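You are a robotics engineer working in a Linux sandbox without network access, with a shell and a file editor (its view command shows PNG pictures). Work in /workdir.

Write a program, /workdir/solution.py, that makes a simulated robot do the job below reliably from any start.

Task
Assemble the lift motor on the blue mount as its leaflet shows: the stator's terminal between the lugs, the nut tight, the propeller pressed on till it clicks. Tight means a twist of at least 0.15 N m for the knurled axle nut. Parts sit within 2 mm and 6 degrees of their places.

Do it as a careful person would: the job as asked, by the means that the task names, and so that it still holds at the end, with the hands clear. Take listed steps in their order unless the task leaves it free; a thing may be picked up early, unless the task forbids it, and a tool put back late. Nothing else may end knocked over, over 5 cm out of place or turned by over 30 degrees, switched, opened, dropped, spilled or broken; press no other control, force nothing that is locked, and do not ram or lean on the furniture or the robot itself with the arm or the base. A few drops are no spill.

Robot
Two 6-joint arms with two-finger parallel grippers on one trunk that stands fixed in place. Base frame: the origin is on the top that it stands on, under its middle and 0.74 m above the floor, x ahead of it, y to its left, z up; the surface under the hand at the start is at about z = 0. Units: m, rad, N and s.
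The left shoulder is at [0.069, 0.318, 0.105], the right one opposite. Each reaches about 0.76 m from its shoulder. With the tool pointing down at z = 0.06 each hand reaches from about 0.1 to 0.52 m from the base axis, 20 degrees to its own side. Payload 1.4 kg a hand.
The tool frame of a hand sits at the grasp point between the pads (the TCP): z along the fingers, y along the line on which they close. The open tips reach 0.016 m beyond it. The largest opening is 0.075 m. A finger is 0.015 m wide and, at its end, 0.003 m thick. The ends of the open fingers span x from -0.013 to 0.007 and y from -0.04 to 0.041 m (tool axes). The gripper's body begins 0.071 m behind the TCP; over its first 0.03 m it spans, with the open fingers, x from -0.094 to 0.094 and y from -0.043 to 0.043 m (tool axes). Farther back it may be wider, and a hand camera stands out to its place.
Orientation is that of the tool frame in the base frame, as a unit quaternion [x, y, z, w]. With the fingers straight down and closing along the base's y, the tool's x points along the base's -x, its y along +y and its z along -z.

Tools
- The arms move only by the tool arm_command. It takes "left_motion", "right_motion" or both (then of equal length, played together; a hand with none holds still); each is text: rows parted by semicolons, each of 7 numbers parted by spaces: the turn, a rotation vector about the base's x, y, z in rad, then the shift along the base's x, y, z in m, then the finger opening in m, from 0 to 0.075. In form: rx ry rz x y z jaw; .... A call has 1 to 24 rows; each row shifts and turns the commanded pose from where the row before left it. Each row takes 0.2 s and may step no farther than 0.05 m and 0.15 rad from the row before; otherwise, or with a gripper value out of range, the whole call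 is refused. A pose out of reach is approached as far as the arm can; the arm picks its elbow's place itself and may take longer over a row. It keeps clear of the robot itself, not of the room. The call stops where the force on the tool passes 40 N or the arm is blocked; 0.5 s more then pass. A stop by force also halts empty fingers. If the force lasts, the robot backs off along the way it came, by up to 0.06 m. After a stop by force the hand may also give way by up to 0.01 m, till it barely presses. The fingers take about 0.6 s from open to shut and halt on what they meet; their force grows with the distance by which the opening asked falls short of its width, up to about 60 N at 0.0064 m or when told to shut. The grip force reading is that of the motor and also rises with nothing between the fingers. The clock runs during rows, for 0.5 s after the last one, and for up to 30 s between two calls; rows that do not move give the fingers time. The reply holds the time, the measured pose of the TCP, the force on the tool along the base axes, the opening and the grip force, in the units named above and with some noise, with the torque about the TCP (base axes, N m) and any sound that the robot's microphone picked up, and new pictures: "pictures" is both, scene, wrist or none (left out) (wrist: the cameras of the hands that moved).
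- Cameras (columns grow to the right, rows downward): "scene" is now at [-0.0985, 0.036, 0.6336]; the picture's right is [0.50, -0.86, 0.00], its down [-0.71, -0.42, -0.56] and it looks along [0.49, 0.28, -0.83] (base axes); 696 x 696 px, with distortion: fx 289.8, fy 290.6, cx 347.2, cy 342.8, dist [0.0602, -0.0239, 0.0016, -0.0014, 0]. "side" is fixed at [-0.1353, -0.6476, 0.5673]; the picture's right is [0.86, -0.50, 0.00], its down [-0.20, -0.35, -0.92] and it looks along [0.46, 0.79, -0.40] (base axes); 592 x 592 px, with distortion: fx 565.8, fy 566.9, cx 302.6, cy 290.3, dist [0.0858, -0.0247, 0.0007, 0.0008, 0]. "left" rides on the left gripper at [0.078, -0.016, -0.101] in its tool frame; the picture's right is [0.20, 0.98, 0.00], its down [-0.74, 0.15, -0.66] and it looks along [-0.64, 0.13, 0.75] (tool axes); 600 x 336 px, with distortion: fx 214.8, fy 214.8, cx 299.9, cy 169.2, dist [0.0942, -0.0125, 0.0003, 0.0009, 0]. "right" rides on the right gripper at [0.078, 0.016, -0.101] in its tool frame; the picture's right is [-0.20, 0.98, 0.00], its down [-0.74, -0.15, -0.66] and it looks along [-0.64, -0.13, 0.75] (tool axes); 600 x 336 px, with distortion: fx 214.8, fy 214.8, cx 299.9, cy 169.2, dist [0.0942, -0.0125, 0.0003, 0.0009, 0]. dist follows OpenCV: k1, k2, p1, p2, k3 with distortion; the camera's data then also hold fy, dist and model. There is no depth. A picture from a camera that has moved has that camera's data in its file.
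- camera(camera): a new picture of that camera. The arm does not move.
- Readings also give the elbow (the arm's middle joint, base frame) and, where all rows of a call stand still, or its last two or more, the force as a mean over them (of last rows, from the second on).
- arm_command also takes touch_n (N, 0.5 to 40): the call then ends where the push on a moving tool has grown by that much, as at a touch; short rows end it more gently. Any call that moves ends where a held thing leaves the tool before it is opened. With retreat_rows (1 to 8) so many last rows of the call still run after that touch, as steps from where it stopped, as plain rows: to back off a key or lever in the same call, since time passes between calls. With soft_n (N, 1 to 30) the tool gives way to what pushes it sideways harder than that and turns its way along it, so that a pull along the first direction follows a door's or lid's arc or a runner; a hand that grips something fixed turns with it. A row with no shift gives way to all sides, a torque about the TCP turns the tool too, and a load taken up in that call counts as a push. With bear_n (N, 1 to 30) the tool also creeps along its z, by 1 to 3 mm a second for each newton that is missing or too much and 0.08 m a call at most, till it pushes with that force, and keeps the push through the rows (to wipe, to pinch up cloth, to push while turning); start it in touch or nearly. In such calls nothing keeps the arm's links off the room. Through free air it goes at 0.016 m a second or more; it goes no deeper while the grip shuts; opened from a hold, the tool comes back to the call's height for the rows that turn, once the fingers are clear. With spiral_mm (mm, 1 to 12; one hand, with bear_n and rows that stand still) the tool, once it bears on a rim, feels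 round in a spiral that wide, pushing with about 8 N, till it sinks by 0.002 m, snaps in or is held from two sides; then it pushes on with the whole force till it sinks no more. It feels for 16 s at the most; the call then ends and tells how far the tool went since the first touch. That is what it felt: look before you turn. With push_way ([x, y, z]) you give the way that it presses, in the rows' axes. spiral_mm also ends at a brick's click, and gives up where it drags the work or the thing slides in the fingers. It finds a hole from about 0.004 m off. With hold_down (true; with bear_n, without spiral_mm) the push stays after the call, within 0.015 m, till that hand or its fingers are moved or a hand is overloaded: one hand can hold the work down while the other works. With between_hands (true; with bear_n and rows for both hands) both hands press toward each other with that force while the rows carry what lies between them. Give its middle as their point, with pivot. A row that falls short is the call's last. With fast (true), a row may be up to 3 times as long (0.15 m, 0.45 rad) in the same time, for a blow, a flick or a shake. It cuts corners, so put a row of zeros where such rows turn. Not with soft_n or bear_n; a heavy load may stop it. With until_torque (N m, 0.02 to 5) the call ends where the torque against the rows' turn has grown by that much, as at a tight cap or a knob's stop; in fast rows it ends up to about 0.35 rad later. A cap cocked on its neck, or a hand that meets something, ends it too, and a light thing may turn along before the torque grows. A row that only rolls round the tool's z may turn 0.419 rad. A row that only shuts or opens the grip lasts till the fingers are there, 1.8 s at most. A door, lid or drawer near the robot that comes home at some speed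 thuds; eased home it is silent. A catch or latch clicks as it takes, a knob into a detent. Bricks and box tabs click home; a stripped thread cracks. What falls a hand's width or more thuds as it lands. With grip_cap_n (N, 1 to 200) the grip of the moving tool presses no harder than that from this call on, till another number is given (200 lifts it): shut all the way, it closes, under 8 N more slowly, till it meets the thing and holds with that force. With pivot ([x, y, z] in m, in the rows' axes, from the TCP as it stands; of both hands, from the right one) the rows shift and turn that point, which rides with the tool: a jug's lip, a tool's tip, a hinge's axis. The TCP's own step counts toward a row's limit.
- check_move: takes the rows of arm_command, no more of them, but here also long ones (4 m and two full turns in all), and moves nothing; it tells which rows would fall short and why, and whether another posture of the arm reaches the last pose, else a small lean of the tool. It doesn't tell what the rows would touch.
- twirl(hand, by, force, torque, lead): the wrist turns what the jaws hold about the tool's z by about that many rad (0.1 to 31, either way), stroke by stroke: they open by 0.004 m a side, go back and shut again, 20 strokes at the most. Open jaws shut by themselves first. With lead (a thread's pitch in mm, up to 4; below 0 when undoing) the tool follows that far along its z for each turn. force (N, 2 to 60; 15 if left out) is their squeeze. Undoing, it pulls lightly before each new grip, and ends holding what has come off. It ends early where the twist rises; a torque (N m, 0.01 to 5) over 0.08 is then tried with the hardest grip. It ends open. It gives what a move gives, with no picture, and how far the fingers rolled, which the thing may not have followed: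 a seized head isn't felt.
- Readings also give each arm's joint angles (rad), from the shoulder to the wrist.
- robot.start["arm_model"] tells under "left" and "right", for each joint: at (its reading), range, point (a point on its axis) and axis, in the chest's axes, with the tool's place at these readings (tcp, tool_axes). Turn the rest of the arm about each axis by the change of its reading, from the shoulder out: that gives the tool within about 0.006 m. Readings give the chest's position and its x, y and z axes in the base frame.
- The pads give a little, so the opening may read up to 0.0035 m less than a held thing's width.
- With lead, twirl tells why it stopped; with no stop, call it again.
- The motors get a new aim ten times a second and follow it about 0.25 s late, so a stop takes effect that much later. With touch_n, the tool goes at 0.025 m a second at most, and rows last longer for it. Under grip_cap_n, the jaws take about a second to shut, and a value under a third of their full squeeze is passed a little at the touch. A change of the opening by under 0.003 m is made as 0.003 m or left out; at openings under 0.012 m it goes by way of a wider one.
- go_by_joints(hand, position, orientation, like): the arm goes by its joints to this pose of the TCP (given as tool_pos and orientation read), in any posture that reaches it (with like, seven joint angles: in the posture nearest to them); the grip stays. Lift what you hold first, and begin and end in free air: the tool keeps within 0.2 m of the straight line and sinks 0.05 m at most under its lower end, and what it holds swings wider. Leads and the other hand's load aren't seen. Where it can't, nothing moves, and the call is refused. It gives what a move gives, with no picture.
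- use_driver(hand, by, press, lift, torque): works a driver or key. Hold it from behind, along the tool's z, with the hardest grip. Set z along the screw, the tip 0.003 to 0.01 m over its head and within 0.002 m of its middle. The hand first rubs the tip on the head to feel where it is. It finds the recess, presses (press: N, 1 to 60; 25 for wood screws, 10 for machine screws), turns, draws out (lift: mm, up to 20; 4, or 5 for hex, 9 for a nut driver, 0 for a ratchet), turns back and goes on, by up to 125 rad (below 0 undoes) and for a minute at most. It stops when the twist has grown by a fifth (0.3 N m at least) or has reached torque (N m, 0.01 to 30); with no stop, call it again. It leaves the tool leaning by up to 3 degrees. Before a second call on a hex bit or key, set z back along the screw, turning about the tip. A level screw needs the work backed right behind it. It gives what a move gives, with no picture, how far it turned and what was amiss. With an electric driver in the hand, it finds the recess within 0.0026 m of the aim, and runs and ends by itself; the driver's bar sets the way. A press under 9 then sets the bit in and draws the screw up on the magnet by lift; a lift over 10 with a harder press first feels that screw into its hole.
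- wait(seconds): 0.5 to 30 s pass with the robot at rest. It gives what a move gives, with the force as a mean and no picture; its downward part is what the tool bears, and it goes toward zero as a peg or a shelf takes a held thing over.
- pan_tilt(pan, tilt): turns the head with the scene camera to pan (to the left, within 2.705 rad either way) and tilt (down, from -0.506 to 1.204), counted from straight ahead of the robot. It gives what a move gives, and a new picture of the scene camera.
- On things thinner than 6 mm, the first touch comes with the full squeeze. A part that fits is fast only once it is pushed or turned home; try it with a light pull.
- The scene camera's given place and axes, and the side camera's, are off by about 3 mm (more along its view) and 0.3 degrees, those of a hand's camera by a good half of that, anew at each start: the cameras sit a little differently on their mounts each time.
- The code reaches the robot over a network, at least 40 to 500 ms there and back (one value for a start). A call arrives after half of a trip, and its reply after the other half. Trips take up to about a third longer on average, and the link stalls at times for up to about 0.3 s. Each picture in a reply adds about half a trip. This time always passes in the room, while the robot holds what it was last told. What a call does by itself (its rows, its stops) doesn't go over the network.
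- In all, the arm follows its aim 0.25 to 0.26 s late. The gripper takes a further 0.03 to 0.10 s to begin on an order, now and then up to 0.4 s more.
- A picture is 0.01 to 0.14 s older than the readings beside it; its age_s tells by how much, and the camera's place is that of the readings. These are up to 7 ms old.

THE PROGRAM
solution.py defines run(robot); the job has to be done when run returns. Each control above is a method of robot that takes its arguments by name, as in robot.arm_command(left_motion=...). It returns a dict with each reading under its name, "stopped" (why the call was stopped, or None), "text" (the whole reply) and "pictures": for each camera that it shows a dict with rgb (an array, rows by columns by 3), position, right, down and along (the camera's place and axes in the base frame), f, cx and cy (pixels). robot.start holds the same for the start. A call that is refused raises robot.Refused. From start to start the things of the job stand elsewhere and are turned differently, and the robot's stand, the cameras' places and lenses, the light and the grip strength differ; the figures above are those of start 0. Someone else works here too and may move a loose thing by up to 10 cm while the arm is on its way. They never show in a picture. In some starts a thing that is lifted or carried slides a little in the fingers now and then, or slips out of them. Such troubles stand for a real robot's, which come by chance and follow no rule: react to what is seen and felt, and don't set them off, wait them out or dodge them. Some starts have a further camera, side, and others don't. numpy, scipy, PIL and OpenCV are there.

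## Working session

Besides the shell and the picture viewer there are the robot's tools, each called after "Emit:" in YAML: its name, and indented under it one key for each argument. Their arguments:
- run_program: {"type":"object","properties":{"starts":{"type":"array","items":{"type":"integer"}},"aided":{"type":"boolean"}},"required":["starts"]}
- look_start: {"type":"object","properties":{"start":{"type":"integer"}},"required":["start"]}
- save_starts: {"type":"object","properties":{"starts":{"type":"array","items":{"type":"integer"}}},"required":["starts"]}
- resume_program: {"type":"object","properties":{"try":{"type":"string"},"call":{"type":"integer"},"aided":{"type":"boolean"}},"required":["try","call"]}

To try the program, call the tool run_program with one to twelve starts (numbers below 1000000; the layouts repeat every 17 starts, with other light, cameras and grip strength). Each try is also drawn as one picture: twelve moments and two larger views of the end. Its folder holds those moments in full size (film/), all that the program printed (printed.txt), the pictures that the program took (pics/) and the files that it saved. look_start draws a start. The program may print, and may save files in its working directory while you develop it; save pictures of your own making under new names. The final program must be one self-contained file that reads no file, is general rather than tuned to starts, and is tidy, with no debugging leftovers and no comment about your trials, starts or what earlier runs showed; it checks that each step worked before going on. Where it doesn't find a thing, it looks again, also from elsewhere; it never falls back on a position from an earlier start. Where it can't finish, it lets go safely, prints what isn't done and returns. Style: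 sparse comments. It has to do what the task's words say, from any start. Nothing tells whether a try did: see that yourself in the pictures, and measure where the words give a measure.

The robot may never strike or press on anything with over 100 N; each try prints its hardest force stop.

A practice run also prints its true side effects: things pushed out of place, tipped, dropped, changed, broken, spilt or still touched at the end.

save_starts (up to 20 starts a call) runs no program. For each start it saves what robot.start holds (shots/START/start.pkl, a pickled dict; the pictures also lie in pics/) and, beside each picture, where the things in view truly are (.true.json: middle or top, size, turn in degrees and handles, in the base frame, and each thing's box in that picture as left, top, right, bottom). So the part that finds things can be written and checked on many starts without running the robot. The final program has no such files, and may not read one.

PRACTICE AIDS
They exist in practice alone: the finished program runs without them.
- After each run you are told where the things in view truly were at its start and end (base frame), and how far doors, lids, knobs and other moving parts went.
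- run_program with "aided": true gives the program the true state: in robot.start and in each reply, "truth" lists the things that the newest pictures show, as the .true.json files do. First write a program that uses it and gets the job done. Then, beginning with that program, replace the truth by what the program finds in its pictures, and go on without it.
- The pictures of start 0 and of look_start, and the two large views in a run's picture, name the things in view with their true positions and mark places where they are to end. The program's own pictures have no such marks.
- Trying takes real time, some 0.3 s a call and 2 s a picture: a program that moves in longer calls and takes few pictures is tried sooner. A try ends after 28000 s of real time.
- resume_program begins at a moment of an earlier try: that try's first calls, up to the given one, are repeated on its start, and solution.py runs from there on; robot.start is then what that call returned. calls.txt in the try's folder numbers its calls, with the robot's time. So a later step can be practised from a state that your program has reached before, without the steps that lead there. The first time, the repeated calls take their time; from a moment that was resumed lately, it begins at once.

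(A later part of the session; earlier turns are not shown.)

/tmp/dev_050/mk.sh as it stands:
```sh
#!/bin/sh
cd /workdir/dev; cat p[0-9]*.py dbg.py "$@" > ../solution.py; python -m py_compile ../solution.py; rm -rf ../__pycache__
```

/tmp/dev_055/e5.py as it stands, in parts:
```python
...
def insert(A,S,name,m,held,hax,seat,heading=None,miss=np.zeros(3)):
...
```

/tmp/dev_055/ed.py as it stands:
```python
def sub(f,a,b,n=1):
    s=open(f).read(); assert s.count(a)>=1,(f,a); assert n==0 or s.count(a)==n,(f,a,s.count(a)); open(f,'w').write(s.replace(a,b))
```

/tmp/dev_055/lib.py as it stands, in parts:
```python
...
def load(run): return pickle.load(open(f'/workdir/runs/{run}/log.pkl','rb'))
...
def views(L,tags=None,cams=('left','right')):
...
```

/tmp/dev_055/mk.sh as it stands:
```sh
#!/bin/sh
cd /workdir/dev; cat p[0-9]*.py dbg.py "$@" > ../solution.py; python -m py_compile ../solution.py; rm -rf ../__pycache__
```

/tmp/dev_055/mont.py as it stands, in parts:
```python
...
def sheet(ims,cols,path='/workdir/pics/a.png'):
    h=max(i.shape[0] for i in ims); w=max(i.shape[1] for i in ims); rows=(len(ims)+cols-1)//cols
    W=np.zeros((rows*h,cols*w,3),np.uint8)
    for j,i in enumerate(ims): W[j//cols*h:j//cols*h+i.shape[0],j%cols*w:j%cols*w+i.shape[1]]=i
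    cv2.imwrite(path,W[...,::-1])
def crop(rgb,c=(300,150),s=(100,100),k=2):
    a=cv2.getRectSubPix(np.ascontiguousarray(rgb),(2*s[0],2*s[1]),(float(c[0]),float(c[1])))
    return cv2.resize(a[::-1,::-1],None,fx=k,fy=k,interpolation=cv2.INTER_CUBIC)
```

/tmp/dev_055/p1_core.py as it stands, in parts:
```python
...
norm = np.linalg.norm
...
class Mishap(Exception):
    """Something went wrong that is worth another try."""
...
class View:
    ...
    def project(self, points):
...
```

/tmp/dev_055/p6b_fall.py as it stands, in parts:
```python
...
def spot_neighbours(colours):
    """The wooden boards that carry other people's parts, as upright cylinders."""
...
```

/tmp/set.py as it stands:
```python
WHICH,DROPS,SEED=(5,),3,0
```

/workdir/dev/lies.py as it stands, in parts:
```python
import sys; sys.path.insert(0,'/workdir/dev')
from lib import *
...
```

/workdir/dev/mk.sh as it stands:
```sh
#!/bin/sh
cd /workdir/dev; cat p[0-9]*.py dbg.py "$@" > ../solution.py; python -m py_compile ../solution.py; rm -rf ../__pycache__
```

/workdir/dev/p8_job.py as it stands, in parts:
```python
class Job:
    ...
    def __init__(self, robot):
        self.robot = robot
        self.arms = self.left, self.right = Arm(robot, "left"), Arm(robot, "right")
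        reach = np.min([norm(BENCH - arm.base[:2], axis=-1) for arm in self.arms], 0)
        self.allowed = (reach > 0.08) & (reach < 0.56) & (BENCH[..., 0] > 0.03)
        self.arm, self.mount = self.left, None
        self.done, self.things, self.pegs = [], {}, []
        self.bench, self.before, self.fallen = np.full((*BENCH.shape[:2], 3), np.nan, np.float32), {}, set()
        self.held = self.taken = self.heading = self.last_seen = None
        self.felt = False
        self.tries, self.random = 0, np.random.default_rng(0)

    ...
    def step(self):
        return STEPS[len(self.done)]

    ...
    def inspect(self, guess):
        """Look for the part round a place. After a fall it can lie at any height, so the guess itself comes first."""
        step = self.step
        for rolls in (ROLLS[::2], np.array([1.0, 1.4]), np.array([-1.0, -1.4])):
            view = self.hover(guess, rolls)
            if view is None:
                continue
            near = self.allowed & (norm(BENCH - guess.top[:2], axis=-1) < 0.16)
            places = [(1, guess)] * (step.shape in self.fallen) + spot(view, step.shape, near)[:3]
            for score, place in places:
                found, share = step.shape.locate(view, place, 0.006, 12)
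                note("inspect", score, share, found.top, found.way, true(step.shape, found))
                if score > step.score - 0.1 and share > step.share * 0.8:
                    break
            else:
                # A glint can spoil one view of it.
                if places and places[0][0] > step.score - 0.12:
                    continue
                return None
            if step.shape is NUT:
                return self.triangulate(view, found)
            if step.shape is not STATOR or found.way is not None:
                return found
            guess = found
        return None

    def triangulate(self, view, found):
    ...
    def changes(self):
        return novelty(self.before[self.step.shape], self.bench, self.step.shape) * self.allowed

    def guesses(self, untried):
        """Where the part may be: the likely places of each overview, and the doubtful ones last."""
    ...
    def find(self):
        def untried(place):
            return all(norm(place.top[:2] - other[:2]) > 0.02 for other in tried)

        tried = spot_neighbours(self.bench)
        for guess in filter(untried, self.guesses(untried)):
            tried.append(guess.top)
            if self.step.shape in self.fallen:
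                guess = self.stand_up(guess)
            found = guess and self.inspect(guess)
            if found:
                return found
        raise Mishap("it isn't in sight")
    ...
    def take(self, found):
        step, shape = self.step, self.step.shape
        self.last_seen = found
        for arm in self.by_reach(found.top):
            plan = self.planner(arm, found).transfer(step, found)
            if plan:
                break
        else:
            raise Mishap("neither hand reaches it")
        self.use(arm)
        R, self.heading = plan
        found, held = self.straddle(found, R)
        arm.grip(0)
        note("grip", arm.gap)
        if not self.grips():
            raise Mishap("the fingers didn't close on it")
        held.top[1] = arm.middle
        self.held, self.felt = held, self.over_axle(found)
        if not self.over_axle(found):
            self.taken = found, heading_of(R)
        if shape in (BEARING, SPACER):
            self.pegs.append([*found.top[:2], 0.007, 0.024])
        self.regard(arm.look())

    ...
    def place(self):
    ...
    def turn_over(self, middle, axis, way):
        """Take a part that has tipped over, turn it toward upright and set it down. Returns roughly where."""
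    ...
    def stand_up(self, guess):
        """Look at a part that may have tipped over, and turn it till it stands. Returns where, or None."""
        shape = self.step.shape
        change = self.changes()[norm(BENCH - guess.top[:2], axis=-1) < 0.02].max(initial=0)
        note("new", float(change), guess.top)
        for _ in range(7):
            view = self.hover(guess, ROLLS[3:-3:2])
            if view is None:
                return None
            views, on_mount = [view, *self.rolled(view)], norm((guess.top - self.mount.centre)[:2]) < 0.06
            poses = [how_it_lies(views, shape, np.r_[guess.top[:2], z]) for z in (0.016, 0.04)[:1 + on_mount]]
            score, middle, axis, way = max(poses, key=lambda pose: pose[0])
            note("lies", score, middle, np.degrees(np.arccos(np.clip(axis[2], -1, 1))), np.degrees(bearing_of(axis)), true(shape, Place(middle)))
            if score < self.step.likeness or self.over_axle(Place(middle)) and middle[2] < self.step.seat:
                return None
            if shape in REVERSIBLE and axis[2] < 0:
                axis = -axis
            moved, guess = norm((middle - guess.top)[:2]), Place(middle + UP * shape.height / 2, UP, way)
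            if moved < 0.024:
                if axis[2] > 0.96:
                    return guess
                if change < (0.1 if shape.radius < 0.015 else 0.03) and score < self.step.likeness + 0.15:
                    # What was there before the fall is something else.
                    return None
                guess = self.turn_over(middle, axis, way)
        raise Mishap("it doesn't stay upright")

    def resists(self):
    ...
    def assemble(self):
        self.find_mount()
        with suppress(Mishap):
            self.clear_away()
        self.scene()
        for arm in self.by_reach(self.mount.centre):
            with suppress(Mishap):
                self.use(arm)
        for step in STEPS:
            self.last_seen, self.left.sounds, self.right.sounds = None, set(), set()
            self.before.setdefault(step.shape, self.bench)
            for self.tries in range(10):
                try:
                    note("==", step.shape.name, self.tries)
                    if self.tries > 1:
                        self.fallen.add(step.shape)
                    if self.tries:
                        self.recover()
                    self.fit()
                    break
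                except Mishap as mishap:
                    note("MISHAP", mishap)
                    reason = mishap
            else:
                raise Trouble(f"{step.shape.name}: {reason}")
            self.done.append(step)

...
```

```bash
cd /workdir/dev; cat > /tmp/ed1.py <<'EOF'
import sys; sys.path.insert(0,'/workdir/dev')
from ed import sub
sub('p8_job.py', '''        def untried(place):
            return all(norm(place.top[:2] - other[:2]) > 0.02 for other in tried)

        tried = spot_neighbours(self.bench)
        for guess in filter(untried, self.guesses(untried)):
            tried.append(guess.top)
''', '''        def untried(place):
            """New in this search, and no letdown in several before it."""
            now, ever = (sum(norm(place.top[:2] - other[:2]) < 0.02 for other in places)
                         for places in (tried, self.visited))
            return now == 0 and ever < 3

        tried = spot_neighbours(self.bench)
        for guess in filter(untried, self.guesses(untried)):
            tried.append(guess.top)
            self.visited.append(guess.top)
''')
sub('p8_job.py', '''                return found
        raise Mishap("it isn't in sight")
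''', '''                return found
        self.visited = []
        raise Mishap("it isn't in sight")
''')
sub('p8_job.py', '''        self.done, self.things, self.pegs = [], {}, []
''', '''        self.done, self.things, self.pegs, self.visited = [], {}, [], []
''')
sub('p8_job.py', '''        held.top[1] = arm.middle
''', '''        held.top[1], self.visited = arm.middle, []
''')
sub('p8_job.py', '''        shape = self.step.shape
        change = self.changes()''', '''        shape, likeness = self.step.shape, self.step.likeness
        change = self.changes()''')
sub('p8_job.py', '''            if score < self.step.likeness or self.over_axle''', '''            if score < likeness or self.over_axle''')
sub('p8_job.py', '''and score < self.step.likeness + 0.15:''', '''and score < likeness + 0.15:''')
sub('p8_job.py', '''                guess = self.turn_over(middle, axis, way)
''', '''                guess = self.turn_over(middle, axis, way)
                likeness, change = 0.8 * self.step.likeness, np.inf
''')
sub('p8_job.py', '''for self.tries in range(10):''', '''for self.tries in range(12):''')
EOF
python /tmp/ed1.py; cat rv.py; cat dbg.py; sed -n 1,200p ../runs/056_start13/notes.txt | awk '$1>=60 && $1<=128' | cut -c1-200
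```

```text
def revive(robot, run, call):
    L = pickle.load(open(f'/workdir/runs/{run}/log.pkl', 'rb'))
    now = robot.start; robot.start = L[0]['r']
    job = Job(robot); JOB[:] = [job]; e = L[min(call + 1, len(L) - 1)]; st = e['state']
    pl = lambda p: p and Place(*p)
    for arm, a in zip(job.arms, st['arms']):
        last = [x for x in L[:call + 1] if 'left_joint angles' in x['r']][-1]['r']
        arm.read(now if 'left_joint angles' in now else last); arm.command = arm.q; arm.jaw = OPEN
        for k, v in a.items(): setattr(arm, k, v)
        for x in L[:call + 1]:
            if x.get('side') == arm.side:
                arm.command = np.array(x['r'][arm.side + '_joint angles'])[arm.chain.used] if x['r']['stopped'] else x['cmd'][-1]
                arm.jaw = float(x['kw'][arm.side + '_motion'].split()[-1])
    job.mount = Mount(*e['mount']); job.done = STEPS[:e['done']]
    job.arm = job.left if st['arm'] == 'left' else job.right
    job.pegs, job.held, job.last_seen, job.heading = st['pegs'], pl(st['held']), pl(st['last_seen']), st['heading']
    job.felt = st.get('felt', False)
    job.taken = st['taken'] and (pl(st['taken'][0]), st['taken'][1])
    return job


def revive_all(robot, run, call):
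    job = revive(robot, run, call); L = pickle.load(open(f'/workdir/runs/{run}/log.pkl', 'rb'))
    done, replies, seen = job.done, [a.reply for a in job.arms], 0
    offsets = BENCH - job.mount.centre[:2]
    job.allowed &= (norm(offsets, axis=-1) < 0.42) & (offsets[..., 0] < 0.19)
    class Old:
        def camera(s, camera): return s.r
    job.robot = Old()
    for e in L[:call + 1]:
        if 'left_joint angles' in e['r']:
            for a in job.arms: a.read(e['r'])
        job.done = STEPS[:e.get('done', 0)]
        if 'find<' in e.get('tag', '') + '<' or 'take' in e.get('tag', ''): job.before.setdefault(job.step.shape, job.bench)
        if e.get('cam') == 'scene': job.robot.r = e['r']; job.scene()
    job.robot, job.done = robot, done
    job.before.setdefault(job.step.shape, job.bench)
    for a, r in zip(job.arms, replies): a.read(r)
    return job


def go_on(job, last=6, first=1):
    for step in STEPS[len(job.done):last + 1]:
        job.before.setdefault(step.shape, job.bench)
        for job.tries in range(first, 10):
            try:
                note("==", step.shape.name, job.tries)
                if job.tries > 1: job.fallen.add(step.shape)
                if job.tries: job.recover()
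                job.fit(); break
            except Mishap as mishap: note("MISHAP", mishap)
        else: print('FAILED', step.shape.name); return
        job.done.append(step); job.last_seen = None; first = 0
    print('done')


import pickle
np.set_printoptions(precision=4, suppress=True, linewidth=170)
LOG, TAG, JOB = [], [''], []
class Spy:
    def __init__(s, robot): s.r = robot; s.start = robot.start; s.Refused = robot.Refused
    def __getattr__(s, name):
        f = getattr(s.r, name)
        def call(**kw):
            import sys
            fr = fr0 = sys._getframe(1); names = []
            while fr is not None and len(names) < 9: names.append(fr.f_code.co_name); fr = fr.f_back
            r = f(**kw)
            cmd = fr0.f_locals.get('commands') if name == 'arm_command' else None
            j = JOB[0] if JOB else None
            e = dict(call=name, kw=kw, r=r, tag=(STEPS[min(len(j.done), 6)].shape.name + ':' + '<'.join(n for n in names if n not in ('look', 'send', 'follow', 'move', 'run', 'assemble', 'fit'))) if j else TAG[0])
            if cmd is not None: e['cmd'] = np.array(cmd); e['side'] = fr0.f_locals['self'].side; e['goal'] = fr0.f_back.f_locals.get('last')
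            if name == 'camera':
                e['cam'] = kw['camera']
                for a in j.arms if j else []:
                    if a.side == kw['camera']: e['cal'] = (a.errors.copy(), a.lens_shift.copy())
            if j and j.mount: e['mount'] = (j.mount.centre, j.mount.yaw)
            if j: e['held'] = j.held and (j.held.top.copy(), j.held.axis.copy()); e['done'] = len(j.done)
            if j:
                pl = lambda p: p and (p.top.copy(), p.axis.copy(), p.way)
                e['state'] = dict(arms=[dict(errors=a.errors.copy(), sightings=list(a.sightings), bias=a.bias.copy(), friction=a.friction.copy(), lens_readings=list(a.lens_readings[-15:]), lens_shift=a.lens_shift.copy(), middle=a.middle) for a in j.arms], arm=j.arm.side, pegs=list(j.pegs), held=pl(j.held), last_seen=pl(j.last_seen), heading=j.heading, felt=j.felt, taken=j.taken and (pl(j.taken[0]), j.taken[1]))
            LOG.append(e)
            x = [l for l in r['text'].split('\n') if not l.startswith(('left_', 'right_', 'clock', 'chest', 'head', 'left joints', 'right joints', 'stops so', 'taken', 'fingers rolled', 'strokes'))]
            if x: OUT.append('   ! %d %s %s' % (len(LOG), name, x))
            return r
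        return call
OUT = []
def dump(robot):
    pickle.dump([dict(call='start', r=robot.start)] + LOG, open('log.pkl', 'wb')); open('notes.txt', 'w').write('\n'.join(OUT) + '\n')
    print('calls', len(LOG), 'clock', [e['r']['clock'] for e in LOG if 'clock' in e['r']][-1:], [l[:90] for l in OUT if 'MISHAP' in l or '!' in l and 'snap' not in l and 'torque grew' not in l][:12])
def truth(r, name): return [t for t in r.get('truth', []) if name in t['name'] and 'leaf' not in t['name']]
def true(shape, place):
    T = truth([e for e in LOG if 'cam' in e][-1]['r'], {'bearing': 'ball', 'bell': 'rotor bell'}.get(shape.name, shape.name))
    if not T: return ''
    t = min(T, key=lambda t: norm(np.array(t['centre']) - place.top))
    return 'T(%d %d z%d-%d t%s y%s)' % (*[round(v * 1000) for v in t['centre'][:2] + t['foot_top_z']], t['tilt'], t['yaw'])
def note(*a):
    def f(v):
        if isinstance(v, np.ndarray): return '[' + ' '.join('%.1f' % x for x in v * 1000) + ']'
        if isinstance(v, (float, np.floating)): return '%.3f' % v
        return str(v)
    OUT.append('%d ' % len(LOG) + ' '.join(f(v) for v in a))
62 measure 0.777 [362.8 -116.6 23.9] [-0.7 -0.2] None T(366 -117 z8-27 t0 y72.0)
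62  miss [3.4 4.3 0.8]
64 measure 0.659 [362.8 -116.2 23.9] [-1.0 -0.6] None T(366 -117 z8-27 t0 y72.0)
64  miss [-0.2 1.0 1.6]
66 measure 0.629 [362.2 -115.7 23.9] [-0.4 -0.7] None T(366 -117 z8-27 t0 y72.0)
66  miss [-0.3 2.0 1.6]
68 measure 0.641 [362.3 -114.9 23.9] [0.1 0.1] None T(366 -117 z8-27 t0 y72.0)
68  miss [-0.9 0.5 1.8]
69 grip 0.023
70  held 0.618 [0.8 -0.2 5.2] [-37.4 11.6] 0.593 [0.9 -0.1 5.1] 
75 DROP [366.3 -111.6 105.0]
75 == nut 1
78 new 0.218 [356.0 -126.0 22.0]
84 lies 0.384 [326.6 -115.3 12.0] 169.596 0.000 T(355 -126 z3-37 t90 y131.0)
90 lies 0.369 [351.9 -126.6 16.0] 82.552 -140.000 T(355 -126 z3-37 t90 y131.0)
90 new 0.130 [398.0 -232.0 22.0]
96 lies 0.219 [412.3 -262.1 16.0] 90.000 80.000 T(355 -126 z3-37 t90 y131.0)
105 new 0.123 [372.0 -240.0 22.0]
111 lies 0.230 [392.1 -256.0 22.0] 90.000 -114.897 T(355 -126 z3-37 t90 y131.0)
122 new 0.065 [250.0 -142.0 26.0]
128 lies 0.439 [252.0 -152.0 14.0] 180.000 0.000 T(355 -126 z3-37 t90 y131.0)
128 MISHAP it isn't in sight
128 == nut 2
```

```bash
cd /workdir/dev; printf 'WHICH,SEED=(5,),7\n' > /tmp/set.py; ./mk.sh e23.py /tmp/set.py
```

```text
(no output)
```

Emit:
run_program:
  starts: [205,206,207,208,209,210,211,212,213,214]
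  aided: true

```text
start 205: the program ran to its end; ended at 1915 s after 983 calls; force stops 0; side effects: none; picture: runs/057_start205/film.png
truly, at the start (base frame, m): ball bearing middle [0.235, -0.082, 0.022], turned 69.0 degrees; ball bearing middle [0.292, -0.103, 0.022], turned 69.0 degrees; brass bearing spacer middle [0.216, -0.134, 0.023], turned 69.0 degrees; copper-wound stator middle [0.28, -0.181, 0.019], turned -111.0 degrees; rotor bell middle [0.434, -0.067, 0.014], turned -126.0 degrees; knurled axle nut middle [0.363, -0.202, 0.018], turned -50.0 degrees; spinner propeller middle [0.348, 0.217, 0.02], turned 49.0 degrees; red motor arm middle [0.374, -0.37, 0.039], turned 90.0 degrees; white motor arm middle [0.43, -0.37, 0.039], turned 90.0 degrees; white motor arm middle [0.318, -0.37, 0.039], turned 90.0 degrees; arm board middle [0.397, -0.37, 0.009], turned -90.0 degrees; top plate middle [0.512, -0.37, 0.023], turned 0.0 degrees; red motor arm middle [0.262, -0.37, 0.039], turned 90.0 degrees; motor parts board middle [0.304, -0.156, 0.012], turned -111.0 degrees; lift motor leaflet middle [0.612, 0.005, 0.133], turned -92.0 degrees; quadcopter hub plate middle [0.375, -0.67, 0.024], turned -90.0 degrees
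truly, at the end (base frame, m): ball bearing middle [0.367, 0.05, 0.055], turned 65.0 degrees; ball bearing middle [0.367, 0.05, 0.038], turned 81.0 degrees; brass bearing spacer middle [0.367, 0.05, 0.047], turned 71.0 degrees; copper-wound stator middle [0.359, 0.05, 0.041], turned -90.0 degrees; rotor bell middle [0.367, 0.05, 0.051], turned -98.0 degrees; knurled axle nut middle [0.367, 0.009, 0.016], turned 42.0 degrees; spinner propeller middle [0.366, 0.309, 0.02], turned 58.0 degrees; white motor arm middle [0.318, -0.37, 0.039], turned 90.0 degrees; red motor arm middle [0.374, -0.37, 0.039], turned 90.0 degrees; red motor arm middle [0.262, -0.37, 0.039], turned 90.0 degrees; white motor arm middle [0.43, -0.37, 0.039], turned 90.0 degrees; arm board middle [0.397, -0.37, 0.009], turned -90.0 degrees; top plate middle [0.512, -0.37, 0.023], turned 0.0 degrees; motor parts board middle [0.304, -0.156, 0.012], turned -111.0 degrees; quadcopter hub plate middle [0.375, -0.67, 0.024], turned -90.0 degrees; red signal plug middle [-0.088, 0.311, 0.007], turned 0.0 degrees
FAILED nut: it isn't in sight
[('nut', 777)]

start 206: the program ran to its end; ended at 821 s after 482 calls; force stops 0; side effects: none; picture: runs/057_start206/film.png
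truly, at the start (base frame, m): ball bearing middle [0.206, 0.204, 0.022], turned 62.0 degrees; ball bearing middle [0.259, 0.176, 0.022], turned 62.0 degrees; brass bearing spacer middle [0.181, 0.156, 0.023], turned 62.0 degrees; copper-wound stator middle [0.248, 0.108, 0.019], turned 60.0 degrees; rotor bell middle [0.113, 0.04, 0.014], turned -107.0 degrees; knurled axle nut middle [0.352, 0.089, 0.018], turned -149.0 degrees; spinner propeller middle [0.318, 0.389, 0.02], turned 54.0 degrees; lift motor leaflet middle [0.579, 0.343, 0.133], turned -88.0 degrees; quadcopter hub plate middle [0.325, -0.42, 0.024], turned -90.0 degrees; white motor arm middle [0.38, -0.12, 0.039], turned 90.0 degrees; arm board middle [0.347, -0.12, 0.009], turned -90.0 degrees; top plate middle [0.462, -0.12, 0.023], turned 0.0 degrees; red motor arm middle [0.324, -0.12, 0.039], turned 90.0 degrees; quadcopter leaflet middle [0.596, -0.42, 0.133], turned -90.0 degrees; white motor arm middle [0.268, -0.12, 0.039], turned 90.0 degrees; motor parts board middle [0.265, 0.123, 0.012], turned -118.0 degrees
truly, at the end (base frame, m): ball bearing middle [0.317, 0.3, 0.038], turned 44.0 degrees; ball bearing middle [0.317, 0.3, 0.055], turned 1.0 degrees; brass bearing spacer middle [0.317, 0.3, 0.047], turned 112.0 degrees; copper-wound stator middle [0.309, 0.3, 0.041], turned -89.0 degrees; rotor bell middle [0.316, 0.3, 0.051], turned -29.0 degrees; knurled axle nut middle [0.317, 0.3, 0.069], turned -133.0 degrees; spinner propeller middle [0.316, 0.3, 0.079], turned 89.0 degrees; quadcopter hub plate middle [0.325, -0.42, 0.024], turned -90.0 degrees; quadcopter leaflet middle [0.596, -0.42, 0.133], turned -90.0 degrees; arm board middle [0.347, -0.12, 0.009], turned -90.0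 degrees; red motor arm middle [0.324, -0.12, 0.039], turned 90.0 degrees; white motor arm middle [0.268, -0.12, 0.039], turned 90.0 degrees; white motor arm middle [0.38, -0.12, 0.039], turned 90.0 degrees; red motor arm middle [0.212, -0.12, 0.039], turned 90.0 degrees; top plate middle [0.462, -0.12, 0.023], turned 0.0 degrees; green push-on propeller middle [0.307, -0.725, 0.022], turned 0.0 degrees
ASSEMBLED
[('nut', 206)]

start 207: the program ran to its end; ended at 844 s after 525 calls; force stops 0; side effects: none; picture: runs/057_start207/film.png
truly, at the start (base frame, m): ball bearing middle [0.307, -0.085, 0.022], turned 93.0 degrees; ball bearing middle [0.367, -0.083, 0.022], turned 93.0 degrees; brass bearing spacer middle [0.31, -0.14, 0.023], turned 93.0 degrees; copper-wound stator middle [0.388, -0.159, 0.019], turned -87.0 degrees; rotor bell middle [0.194, -0.111, 0.014], turned -178.0 degrees; knurled axle nut middle [0.486, -0.167, 0.018], turned 93.0 degrees; spinner propeller middle [0.241, 0.139, 0.02], turned -66.0 degrees; red motor arm middle [0.374, -0.37, 0.039], turned 90.0 degrees; white motor arm middle [0.43, -0.37, 0.039], turned 90.0 degrees; white motor arm middle [0.318, -0.37, 0.039], turned 90.0 degrees; arm board middle [0.397, -0.37, 0.009], turned -90.0 degrees; top plate middle [0.512, -0.37, 0.023], turned 0.0 degrees; red motor arm middle [0.262, -0.37, 0.039], turned 90.0 degrees; motor parts board middle [0.399, -0.126, 0.012], turned -87.0 degrees; lift motor leaflet middle [0.64, 0.013, 0.133], turned -91.0 degrees; quadcopter hub plate middle [0.375, -0.67, 0.024], turned -90.0 degrees
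truly, at the end (base frame, m): ball bearing middle [0.367, 0.05, 0.055], turned 89.0 degrees; ball bearing middle [0.367, 0.05, 0.038], turned 107.0 degrees; brass bearing spacer middle [0.367, 0.05, 0.047], turned 113.0 degrees; copper-wound stator middle [0.359, 0.05, 0.041], turned -91.0 degrees; rotor bell middle [0.367, 0.05, 0.051], turned 177.0 degrees; knurled axle nut middle [0.367, 0.05, 0.069], turned -140.0 degrees; spinner propeller middle [0.367, 0.05, 0.079], turned -93.0 degrees; white motor arm middle [0.318, -0.37, 0.039], turned 90.0 degrees; red motor arm middle [0.262, -0.37, 0.039], turned 90.0 degrees; red motor arm middle [0.374, -0.37, 0.039], turned 90.0 degrees; arm board middle [0.397, -0.37, 0.009], turned -90.0 degrees; white motor arm middle [0.43, -0.37, 0.039], turned 90.0 degrees; top plate middle [0.512, -0.37, 0.023], turned 0.0 degrees; quadcopter hub plate middle [0.375, -0.67, 0.024], turned -90.0 degrees; motor parts board middle [0.399, -0.126, 0.012], turned -88.0 degrees; red signal plug middle [-0.088, 0.311, 0.007], turned 0.0 degrees
ASSEMBLED
[('nut', 304)]

start 208: the program ran to its end; ended at 858 s after 570 calls; force stops 0; side effects: none; picture: runs/057_start208/film.png
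truly, at the start (base frame, m): ball bearing middle [0.259, -0.103, 0.022], turned 95.0 degrees; ball bearing middle [0.318, -0.097, 0.022], turned 95.0 degrees; brass bearing spacer middle [0.264, -0.158, 0.023], turned 95.0 degrees; copper-wound stator middle [0.359, -0.187, 0.019], turned 96.0 degrees; rotor bell middle [0.493, -0.141, 0.019], turned -3.0 degrees; knurled axle nut middle [0.42, -0.163, 0.018], turned 6.0 degrees; spinner propeller middle [0.427, 0.141, 0.02], turned -151.0 degrees; red motor arm middle [0.374, -0.37, 0.039], turned 90.0 degrees; white motor arm middle [0.43, -0.37, 0.039], turned 90.0 degrees; white motor arm middle [0.318, -0.37, 0.039], turned 90.0 degrees; arm board middle [0.397, -0.37, 0.009], turned -90.0 degrees; top plate middle [0.512, -0.37, 0.023], turned 0.0 degrees; red motor arm middle [0.262, -0.37, 0.039], turned 90.0 degrees; motor parts board middle [0.352, -0.139, 0.012], turned -85.0 degrees; lift motor leaflet middle [0.64, 0.038, 0.133], turned -90.0 degrees; quadcopter hub plate middle [0.375, -0.67, 0.024], turned -90.0 degrees
truly, at the end (base frame, m): ball bearing middle [0.367, 0.05, 0.055], turned 102.0 degrees; ball bearing middle [0.367, 0.05, 0.038], turned 108.0 degrees; brass bearing spacer middle [0.367, 0.05, 0.047], turned 117.0 degrees; copper-wound stator middle [0.359, 0.049, 0.041], turned -90.0 degrees; rotor bell middle [0.366, 0.05, 0.051], turned 47.0 degrees; knurled axle nut middle [0.367, 0.05, 0.069], turned -2.0 degrees; spinner propeller middle [0.366, 0.05, 0.079], turned -90.0 degrees; white motor arm middle [0.318, -0.37, 0.039], turned 90.0 degrees; red motor arm middle [0.262, -0.37, 0.039], turned 90.0 degrees; red motor arm middle [0.374, -0.37, 0.039], turned 90.0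 degrees; arm board middle [0.397, -0.37, 0.009], turned -90.0 degrees; white motor arm middle [0.43, -0.37, 0.039], turned 90.0 degrees; top plate middle [0.512, -0.37, 0.023], turned 0.0 degrees; motor parts board middle [0.353, -0.14, 0.012], turned -85.0 degrees; quadcopter hub plate middle [0.375, -0.67, 0.024], turned -90.0 degrees; red signal plug middle [-0.088, 0.311, 0.007], turned 0.0 degrees
ASSEMBLED
[('nut', 310)]

start 209: the program ran to its end; ended at 866 s after 513 calls; force stops 0; side effects: none; picture: runs/057_start209/film.png
truly, at the start (base frame, m): ball bearing middle [0.13, 0.178, 0.022], turned 75.0 degrees; ball bearing middle [0.188, 0.163, 0.022], turned 75.0 degrees; brass bearing spacer middle [0.116, 0.125, 0.023], turned 75.0 degrees; copper-wound stator middle [0.174, 0.083, 0.019], turned 160.0 degrees; rotor bell middle [0.322, 0.175, 0.019], turned 40.0 degrees; knurled axle nut middle [0.301, 0.056, 0.018], turned -24.0 degrees; spinner propeller middle [0.269, 0.403, 0.02], turned -119.0 degrees; lift motor leaflet middle [0.527, 0.217, 0.133], turned -91.0 degrees; quadcopter leaflet middle [0.546, -0.42, 0.133], turned -90.0 degrees; top plate middle [0.412, -0.12, 0.023], turned 0.0 degrees; quadcopter hub plate middle [0.275, -0.42, 0.024], turned -90.0 degrees; white motor arm middle [0.33, -0.12, 0.039], turned 90.0 degrees; arm board middle [0.297, -0.12, 0.009], turned -90.0 degrees; red motor arm middle [0.274, -0.12, 0.039], turned 90.0 degrees; white motor arm middle [0.218, -0.12, 0.039], turned 90.0 degrees; motor parts board middle [0.205, 0.111, 0.012], turned -105.0 degrees
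truly, at the end (base frame, m): ball bearing middle [0.267, 0.3, 0.055], turned 81.0 degrees; ball bearing middle [0.267, 0.3, 0.038], turned 119.0 degrees; brass bearing spacer middle [0.267, 0.3, 0.047], turned 147.0 degrees; copper-wound stator middle [0.259, 0.301, 0.041], turned -90.0 degrees; rotor bell middle [0.266, 0.3, 0.051], turned 111.0 degrees; knurled axle nut middle [0.267, 0.3, 0.069], turned 22.0 degrees; spinner propeller middle [0.266, 0.3, 0.079], turned -90.0 degrees; quadcopter hub plate middle [0.275, -0.42, 0.024], turned -90.0 degrees; quadcopter leaflet middle [0.546, -0.42, 0.133], turned -90.0 degrees; arm board middle [0.297, -0.12, 0.009], turned -90.0 degrees; white motor arm middle [0.33, -0.12, 0.039], turned 90.0 degrees; red motor arm middle [0.274, -0.12, 0.039], turned 90.0 degrees; flight controller middle [0.362, -0.665, 0.016], turned -90.0 degrees; white motor arm middle [0.218, -0.12, 0.039], turned 90.0 degrees; clip-in battery middle [0.422, -0.662, 0.021], turned -90.0 degrees; top plate middle [0.412, -0.12, 0.023], turned 0.0 degrees
ASSEMBLED
[('nut', 313)]

start 210: the program ran to its end; ended at 996 s after 500 calls; force stops 0; side effects: none; picture: runs/057_start210/film.png
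truly, at the start (base frame, m): ball bearing middle [0.307, -0.091, 0.022], turned 84.0 degrees; ball bearing middle [0.367, -0.098, 0.022], turned 84.0 degrees; brass bearing spacer middle [0.302, -0.146, 0.023], turned 84.0 degrees; copper-wound stator middle [0.376, -0.176, 0.019], turned -96.0 degrees; rotor bell middle [0.263, -0.204, 0.02], turned 118.0 degrees; knurled axle nut middle [0.472, -0.199, 0.018], turned 84.0 degrees; spinner propeller middle [0.337, 0.224, 0.02], turned -55.0 degrees; red motor arm middle [0.374, -0.37, 0.039], turned 90.0 degrees; white motor arm middle [0.43, -0.37, 0.039], turned 90.0 degrees; white motor arm middle [0.318, -0.37, 0.039], turned 90.0 degrees; arm board middle [0.397, -0.37, 0.009], turned -90.0 degrees; top plate middle [0.512, -0.37, 0.023], turned 0.0 degrees; red motor arm middle [0.262, -0.37, 0.039], turned 90.0 degrees; motor parts board middle [0.392, -0.146, 0.012], turned -96.0 degrees; lift motor leaflet middle [0.643, 0.025, 0.133], turned -89.0 degrees; quadcopter hub plate middle [0.375, -0.67, 0.024], turned -90.0 degrees
truly, at the end (base frame, m): ball bearing middle [0.367, 0.05, 0.055], turned 87.0 degrees; ball bearing middle [0.367, 0.05, 0.038], turned 92.0 degrees; brass bearing spacer middle [0.367, 0.05, 0.047], turned 99.0 degrees; copper-wound stator middle [0.359, 0.05, 0.041], turned -89.0 degrees; rotor bell middle [0.366, 0.051, 0.051], turned 119.0 degrees; knurled axle nut middle [0.367, 0.05, 0.069], turned 96.0 degrees; spinner propeller middle [0.366, 0.051, 0.079], turned -92.0 degrees; white motor arm middle [0.318, -0.37, 0.039], turned 90.0 degrees; red motor arm middle [0.374, -0.37, 0.039], turned 90.0 degrees; red motor arm middle [0.262, -0.37, 0.039], turned 90.0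 degrees; white motor arm middle [0.43, -0.37, 0.039], turned 90.0 degrees; arm board middle [0.397, -0.37, 0.009], turned -90.0 degrees; top plate middle [0.512, -0.37, 0.023], turned 0.0 degrees; motor parts board middle [0.392, -0.146, 0.012], turned -96.0 degrees; quadcopter hub plate middle [0.375, -0.67, 0.024], turned -90.0 degrees; red signal plug middle [-0.088, 0.311, 0.007], turned 0.0 degrees
ASSEMBLED
[('nut', 287)]

start 211: the program ran to its end; ended at 761 s after 466 calls; force stops 0; side effects: none; picture: runs/057_start211/film.png
truly, at the start (base frame, m): ball bearing middle [0.192, 0.167, 0.022], turned 85.0 degrees; ball bearing middle [0.252, 0.162, 0.022], turned 85.0 degrees; brass bearing spacer middle [0.188, 0.112, 0.023], turned 85.0 degrees; copper-wound stator middle [0.263, 0.084, 0.019], turned -95.0 degrees; rotor bell middle [0.324, 0.237, 0.018], turned 147.0 degrees; knurled axle nut middle [0.375, 0.052, 0.018], turned 105.0 degrees; spinner propeller middle [0.225, 0.443, 0.02], turned -6.0 degrees; lift motor leaflet middle [0.565, 0.244, 0.133], turned -98.0 degrees; quadcopter hub plate middle [0.325, -0.42, 0.024], turned -90.0 degrees; white motor arm middle [0.38, -0.12, 0.039], turned 90.0 degrees; arm board middle [0.347, -0.12, 0.009], turned -90.0 degrees; top plate middle [0.462, -0.12, 0.023], turned 0.0 degrees; red motor arm middle [0.324, -0.12, 0.039], turned 90.0 degrees; quadcopter leaflet middle [0.596, -0.42, 0.133], turned -90.0 degrees; white motor arm middle [0.268, -0.12, 0.039], turned 90.0 degrees; motor parts board middle [0.278, 0.115, 0.012], turned -95.0 degrees
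truly, at the end (base frame, m): ball bearing middle [0.317, 0.3, 0.055], turned 127.0 degrees; ball bearing middle [0.317, 0.3, 0.038], turned 120.0 degrees; brass bearing spacer middle [0.317, 0.3, 0.047], turned 142.0 degrees; copper-wound stator middle [0.309, 0.3, 0.041], turned -90.0 degrees; rotor bell middle [0.316, 0.3, 0.051], turned -120.0 degrees; knurled axle nut middle [0.317, 0.3, 0.069], turned -54.0 degrees; spinner propeller middle [0.316, 0.3, 0.079], turned -92.0 degrees; quadcopter hub plate middle [0.325, -0.42, 0.024], turned -90.0 degrees; quadcopter leaflet middle [0.596, -0.42, 0.133], turned -90.0 degrees; arm board middle [0.347, -0.12, 0.009], turned -90.0 degrees; red motor arm middle [0.324, -0.12, 0.039], turned 90.0 degrees; white motor arm middle [0.268, -0.12, 0.039], turned 90.0 degrees; white motor arm middle [0.38, -0.12, 0.039], turned 90.0 degrees; red motor arm middle [0.212, -0.12, 0.039], turned 90.0 degrees; flight controller middle [0.412, -0.665, 0.016], turned -90.0 degrees; top plate middle [0.462, -0.12, 0.023], turned 0.0 degrees
ASSEMBLED
[('nut', 251)]

start 212: the program ran to its end; ended at 852 s after 510 calls; force stops 0; side effects: none; picture: runs/057_start212/film.png
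truly, at the start (base frame, m): ball bearing middle [0.301, -0.105, 0.022], turned 104.0 degrees; ball bearing middle [0.359, -0.091, 0.022], turned 104.0 degrees; brass bearing spacer middle [0.314, -0.159, 0.023], turned 104.0 degrees; copper-wound stator middle [0.394, -0.161, 0.019], turned -76.0 degrees; rotor bell middle [0.212, -0.003, 0.014], turned 10.0 degrees; knurled axle nut middle [0.492, -0.149, 0.018], turned 104.0 degrees; spinner propeller middle [0.319, 0.183, 0.02], turned 132.0 degrees; red motor arm middle [0.374, -0.37, 0.039], turned 90.0 degrees; white motor arm middle [0.43, -0.37, 0.039], turned 90.0 degrees; white motor arm middle [0.318, -0.37, 0.039], turned 90.0 degrees; arm board middle [0.397, -0.37, 0.009], turned -90.0 degrees; top plate middle [0.512, -0.37, 0.023], turned 0.0 degrees; red motor arm middle [0.262, -0.37, 0.039], turned 90.0 degrees; motor parts board middle [0.399, -0.127, 0.012], turned -76.0 degrees; lift motor leaflet middle [0.646, 0.05, 0.133], turned -90.0 degrees; quadcopter hub plate middle [0.375, -0.67, 0.024], turned -90.0 degrees
truly, at the end (base frame, m): ball bearing middle [0.367, 0.05, 0.038], turned 116.0 degrees; ball bearing middle [0.367, 0.05, 0.055], turned 116.0 degrees; brass bearing spacer middle [0.367, 0.05, 0.047], turned 121.0 degrees; copper-wound stator middle [0.358, 0.05, 0.041], turned -90.0 degrees; rotor bell middle [0.366, 0.051, 0.051], turned -5.0 degrees; knurled axle nut middle [0.367, 0.05, 0.069], turned -95.0 degrees; spinner propeller middle [0.366, 0.051, 0.079], turned 87.0 degrees; white motor arm middle [0.318, -0.37, 0.039], turned 90.0 degrees; red motor arm middle [0.374, -0.37, 0.039], turned 90.0 degrees; red motor arm middle [0.262, -0.37, 0.039], turned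 90.0 degrees; white motor arm middle [0.43, -0.37, 0.039], turned 90.0 degrees; arm board middle [0.397, -0.37, 0.009], turned -90.0 degrees; top plate middle [0.512, -0.37, 0.023], turned 0.0 degrees; motor parts board middle [0.399, -0.127, 0.012], turned -76.0 degrees; quadcopter hub plate middle [0.375, -0.67, 0.024], turned -90.0 degrees; red signal plug middle [-0.088, 0.311, 0.007], turned 0.0 degrees
ASSEMBLED
[('nut', 287)]

start 213: the program ran to its end; ended at 842 s after 474 calls; force stops 0; side effects: none; picture: runs/057_start213/film.png
truly, at the start (base frame, m): ball bearing middle [0.123, 0.118, 0.022], turned 98.0 degrees; ball bearing middle [0.183, 0.126, 0.022], turned 98.0 degrees; brass bearing spacer middle [0.13, 0.064, 0.023], turned 98.0 degrees; copper-wound stator middle [0.21, 0.052, 0.019], turned -82.0 degrees; rotor bell middle [0.14, -0.012, 0.02], turned -81.0 degrees; knurled axle nut middle [0.308, 0.052, 0.018], turned 98.0 degrees; spinner propeller middle [0.282, 0.323, 0.021], turned -74.0 degrees; lift motor leaflet middle [0.544, 0.234, 0.133], turned -90.0 degrees; top plate middle [0.412, -0.17, 0.023], turned 0.0 degrees; white motor arm middle [0.33, -0.17, 0.039], turned 90.0 degrees; arm board middle [0.297, -0.17, 0.009], turned -90.0 degrees; red motor arm middle [0.274, -0.17, 0.039], turned 90.0 degrees; quadcopter leaflet middle [0.546, -0.47, 0.133], turned -90.0 degrees; white motor arm middle [0.218, -0.17, 0.039], turned 90.0 degrees; quadcopter hub plate middle [0.275, -0.47, 0.024], turned -90.0 degrees; red motor arm middle [0.162, -0.17, 0.039], turned 90.0 degrees
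truly, at the end (base frame, m): ball bearing middle [0.267, 0.25, 0.055], turned 150.0 degrees; ball bearing middle [0.267, 0.25, 0.038], turned 143.0 degrees; brass bearing spacer middle [0.267, 0.25, 0.047], turned 158.0 degrees; copper-wound stator middle [0.258, 0.25, 0.041], turned -90.0 degrees; rotor bell middle [0.267, 0.25, 0.051], turned -31.0 degrees; knurled axle nut middle [0.267, 0.25, 0.069], turned -146.0 degrees; spinner propeller middle [0.267, 0.25, 0.079], turned -90.0 degrees; quadcopter hub plate middle [0.275, -0.47, 0.024], turned -90.0 degrees; quadcopter leaflet middle [0.546, -0.47, 0.133], turned -90.0 degrees; white motor arm middle [0.33, -0.17, 0.039], turned 90.0 degrees; arm board middle [0.297, -0.17, 0.009], turned -90.0 degrees; red motor arm middle [0.274, -0.17, 0.039], turned 90.0 degrees; white motor arm middle [0.218, -0.17, 0.039], turned 90.0 degrees; top plate middle [0.412, -0.17, 0.023], turned 0.0 degrees; red motor arm middle [0.162, -0.17, 0.039], turned 90.0 degrees; flight controller middle [0.362, -0.715, 0.016], turned -90.0 degrees
ASSEMBLED
[('nut', 262)]

start 214: the program ran to its end; ended at 902 s after 521 calls; force stops 0; side effects: none; picture: runs/057_start214/film.png
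truly, at the start (base frame, m): ball bearing middle [0.314, -0.105, 0.022], turned 91.0 degrees; ball bearing middle [0.374, -0.105, 0.022], turned 91.0 degrees; brass bearing spacer middle [0.314, -0.16, 0.023], turned 91.0 degrees; copper-wound stator middle [0.392, -0.182, 0.019], turned -89.0 degrees; rotor bell middle [0.101, -0.023, 0.014], turned 128.0 degrees; knurled axle nut middle [0.483, -0.158, 0.018], turned 80.0 degrees; spinner propeller middle [0.367, 0.176, 0.02], turned -15.0 degrees; red motor arm middle [0.374, -0.37, 0.039], turned 90.0 degrees; white motor arm middle [0.43, -0.37, 0.039], turned 90.0 degrees; white motor arm middle [0.318, -0.37, 0.039], turned 90.0 degrees; arm board middle [0.397, -0.37, 0.009], turned -90.0 degrees; top plate middle [0.512, -0.37, 0.023], turned 0.0 degrees; red motor arm middle [0.262, -0.37, 0.039], turned 90.0 degrees; motor parts board middle [0.404, -0.15, 0.012], turned -89.0 degrees; lift motor leaflet middle [0.646, 0.05, 0.133], turned -90.0 degrees; quadcopter hub plate middle [0.375, -0.67, 0.024], turned -90.0 degrees
truly, at the end (base frame, m): ball bearing middle [0.367, 0.05, 0.038], turned 101.0 degrees; ball bearing middle [0.367, 0.05, 0.055], turned 106.0 degrees; brass bearing spacer middle [0.367, 0.05, 0.047], turned 115.0 degrees; copper-wound stator middle [0.358, 0.05, 0.041], turned -90.0 degrees; rotor bell middle [0.366, 0.05, 0.051], turned 95.0 degrees; knurled axle nut middle [0.367, 0.05, 0.069], turned -28.0 degrees; spinner propeller middle [0.366, 0.05, 0.079], turned -93.0 degrees; white motor arm middle [0.318, -0.37, 0.039], turned 90.0 degrees; red motor arm middle [0.262, -0.37, 0.039], turned 90.0 degrees; red motor arm middle [0.374, -0.37, 0.039], turned 90.0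 degrees; arm board middle [0.397, -0.37, 0.009], turned -90.0 degrees; white motor arm middle [0.43, -0.37, 0.039], turned 90.0 degrees; top plate middle [0.512, -0.37, 0.023], turned 0.0 degrees; motor parts board middle [0.404, -0.15, 0.012], turned -89.0 degrees; quadcopter hub plate middle [0.375, -0.67, 0.024], turned -90.0 degrees; red signal plug middle [-0.088, 0.311, 0.007], turned 0.0 degrees
ASSEMBLED
[('nut', 286)]
```

```bash
cd /workdir; grep -n "DROP" runs/057_start205/notes.txt; awk '/DROP/{f=1} f' runs/057_start205/notes.txt | cut -c1-170 | grep -v "^[0-9]* new" | head -60; cat > /tmp/v.py <<'EOF'
import sys; sys.path.insert(0,'/workdir/dev')
from lib import *
L=load('057_start205'); arms,V=views(L,['nut:hover<stand','nut:rolled<stand'])
ims=[]
for v in V[:3]+V[3:30:3][:3]:
    t=[t for t in v.e['r']['truth'] if 'knurled' in t['name']]
    c=v.project(np.array([0.367,0.009,0.016]))
    ims.append(crop(v.rgb,c,(100,80),2))
sheet(ims,3)
EOF
python /tmp/v.py; cat dev/mont.py
```

```text
179:225 DROP [362.0 -98.0 106.1]
180:225 MISHAP DROP
225 DROP [362.0 -98.0 106.1]
225 MISHAP DROP
225 == nut 1
234 lies 0.154 [380.7 -6.3 28.0] 90.000 114.897 T(367 9 z6-25 t180 y42.0)
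242 lies 0.230 [411.3 -123.3 24.0] 90.000 80.000 T(367 9 z6-25 t180 y42.0)
248 lies 0.225 [343.6 -115.2 6.0] 58.636 72.711 T(367 9 z6-25 t180 y42.0)
258 lies 0.144 [343.7 111.3 4.0] 49.959 -104.193 T(367 9 z6-25 t180 y42.0)
269 lies 0.157 [329.7 44.7 30.0] 172.552 180.000 T(367 9 z6-25 t180 y42.0)
280 MISHAP it isn't in sight
280 == nut 2
289 lies 0.202 [364.0 2.0 18.0] 180.000 0.000 T(367 9 z6-25 t180 y42.0)
296 lies 0.229 [413.4 -142.0 8.0] 62.380 80.085 T(367 9 z6-25 t180 y42.0)
302 lies 0.222 [354.0 -118.2 4.0] 65.266 68.860 T(367 9 z6-25 t180 y42.0)
310 lies 0.164 [335.4 39.0 30.0] 108.862 180.000 T(367 9 z6-25 t180 y42.0)
318 lies 0.150 [342.7 110.7 8.0] 52.139 -102.857 T(367 9 z6-25 t180 y42.0)
333 MISHAP it isn't in sight
333 == nut 3
342 lies 0.303 [366.0 2.0 16.0] 172.552 -90.000 T(367 9 z6-25 t180 y42.0)
349 lies 0.231 [415.3 -125.3 24.0] 90.000 80.000 T(367 9 z6-25 t180 y42.0)
355 lies 0.234 [345.3 -100.3 24.0] 101.661 -104.832 T(367 9 z6-25 t180 y42.0)
365 lies 0.167 [342.9 112.0 8.0] 44.707 -82.840 T(367 9 z6-25 t180 y42.0)
372 lies 0.219 [408.9 -129.4 24.0] 90.000 -120.000 T(367 9 z6-25 t180 y42.0)
381 lies 0.278 [368.0 1.4 14.0] 171.297 -50.377 T(367 9 z6-25 t180 y42.0)
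390 lies 0.294 [531.3 -90.0 10.0] 82.573 -92.509 T(367 9 z6-25 t180 y42.0)
397 lies 0.217 [478.0 12.7 22.0] 33.232 0.000 T(367 9 z6-25 t180 y42.0)
405 lies 0.144 [368.0 44.0 20.0] 180.000 0.000 T(367 9 z6-25 t180 y42.0)
420 lies 0.364 [232.7 -88.4 0.0] 180.000 0.000 T(367 9 z6-25 t180 y42.0)
420 MISHAP it isn't in sight
420 == nut 4
429 lies 0.184 [364.0 1.3 18.0] 172.552 -90.000 T(367 9 z6-25 t180 y42.0)
436 lies 0.292 [412.0 -135.1 0.0] 58.636 72.711 T(367 9 z6-25 t180 y42.0)
442 lies 0.235 [340.0 -112.7 12.0] 58.636 72.711 T(367 9 z6-25 t180 y42.0)
452 lies 0.155 [352.4 111.3 6.0] 44.707 -82.840 T(367 9 z6-25 t180 y42.0)
458 lies 0.279 [527.9 34.0 0.0] 108.697 172.134 T(367 9 z6-25 t180 y42.0)
473 MISHAP it isn't in sight
473 == nut 5
482 lies 0.151 [384.6 1.3 36.0] 90.000 120.000 T(367 9 z6-25 t180 y42.0)
490 lies 0.223 [410.1 -141.4 12.0] 58.636 72.711 T(367 9 z6-25 t180 y42.0)
496 lies 0.227 [342.9 -112.6 0.0] 65.266 68.860 T(367 9 z6-25 t180 y42.0)
504 lies 0.153 [333.4 44.0 34.0] 108.697 -172.134 T(367 9 z6-25 t180 y42.0)
512 lies 0.185 [336.7 109.0 0.0] 50.259 -90.456 T(367 9 z6-25 t180 y42.0)
527 MISHAP it isn't in sight
527 == nut 6
536 lies 0.281 [368.0 2.7 12.0] 180.000 0.000 T(367 9 z6-25 t180 y42.0)
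543 lies 0.265 [423.9 -156.0 16.0] 82.552 -20.000 T(367 9 z6-25 t180 y42.0)
549 lies 0.224 [353.8 -117.9 10.0] 62.380 80.085 T(367 9 z6-25 t180 y42.0)
559 lies 0.217 [341.3 107.6 0.0] 44.707 -97.160 T(367 9 z6-25 t180 y42.0)
565 lies 0.296 [524.6 32.0 4.0] 108.862 180.000 T(367 9 z6-25 t180 y42.0)
576 lies 0.218 [404.3 -126.4 30.0] 97.448 -120.000 T(367 9 z6-25 t180 y42.0)
583 lies 0.151 [334.0 41.3 22.0] 90.000 100.000 T(367 9 z6-25 t180 y42.0)
594 MISHAP it isn't in sight
594 == nut 7
603 lies 0.181 [364.7 -0.1 16.0] 165.103 -90.000 T(367 9 z6-25 t180 y42.0)
610 lies 0.294 [402.0 -131.6 0.0] 58.636 72.711 T(367 9 z6-25 t180 y42.0)
616 lies 0.219 [339.0 -113.9 6.0] 58.636 72.711 T(367 9 z6-25 t180 y42.0)
624 lies 0.141 [361.1 57.3 10.0] 180.000 0.000 T(367 9 z6-25 t180 y42.0)
632 lies 0.166 [352.0 112.0 8.0] 45.840 -97.580 T(367 9 z6-25 t180 y42.0)
638 lies 0.243 [526.6 24.0 2.0] 108.697 172.134 T(367 9 z6-25 t180 y42.0)
647 lies 0.146 [331.3 40.6 22.0] 90.000 92.552 T(367 9 z6-25 t180 y42.0)
656 lies 0.154 [470.4 2.6 26.0] 33.232 0.000 T(367 9 z6-25 t180 y42.0)
import pickle,sys,numpy as np,cv2
def pics(run,tag=None):
    L=pickle.load(open(f'/workdir/runs/{run}/log.pkl','rb'))
    return [e for e in L if 'cam' in e and (tag is None or e['tag'] in tag)]
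def im(e): return e['r']['pictures'][e['cam']]
def sheet(ims,cols,path='/workdir/pics/a.png'):
    h=max(i.shape[0] for i in ims); w=max(i.shape[1] for i in ims); rows=(len(ims)+cols-1)//cols
    W=np.zeros((rows*h,cols*w,3),np.uint8)
    for j,i in enumerate(ims): W[j//cols*h:j//cols*h+i.shape[0],j%cols*w:j%cols*w+i.shape[1]]=i
    cv2.imwrite(path,W[...,::-1])
def crop(rgb,c=(300,150),s=(100,100),k=2):
    a=cv2.getRectSubPix(np.ascontiguousarray(rgb),(2*s[0],2*s[1]),(float(c[0]),float(c[1])))
    return cv2.resize(a[::-1,::-1],None,fx=k,fy=k,interpolation=cv2.INTER_CUBIC)
```

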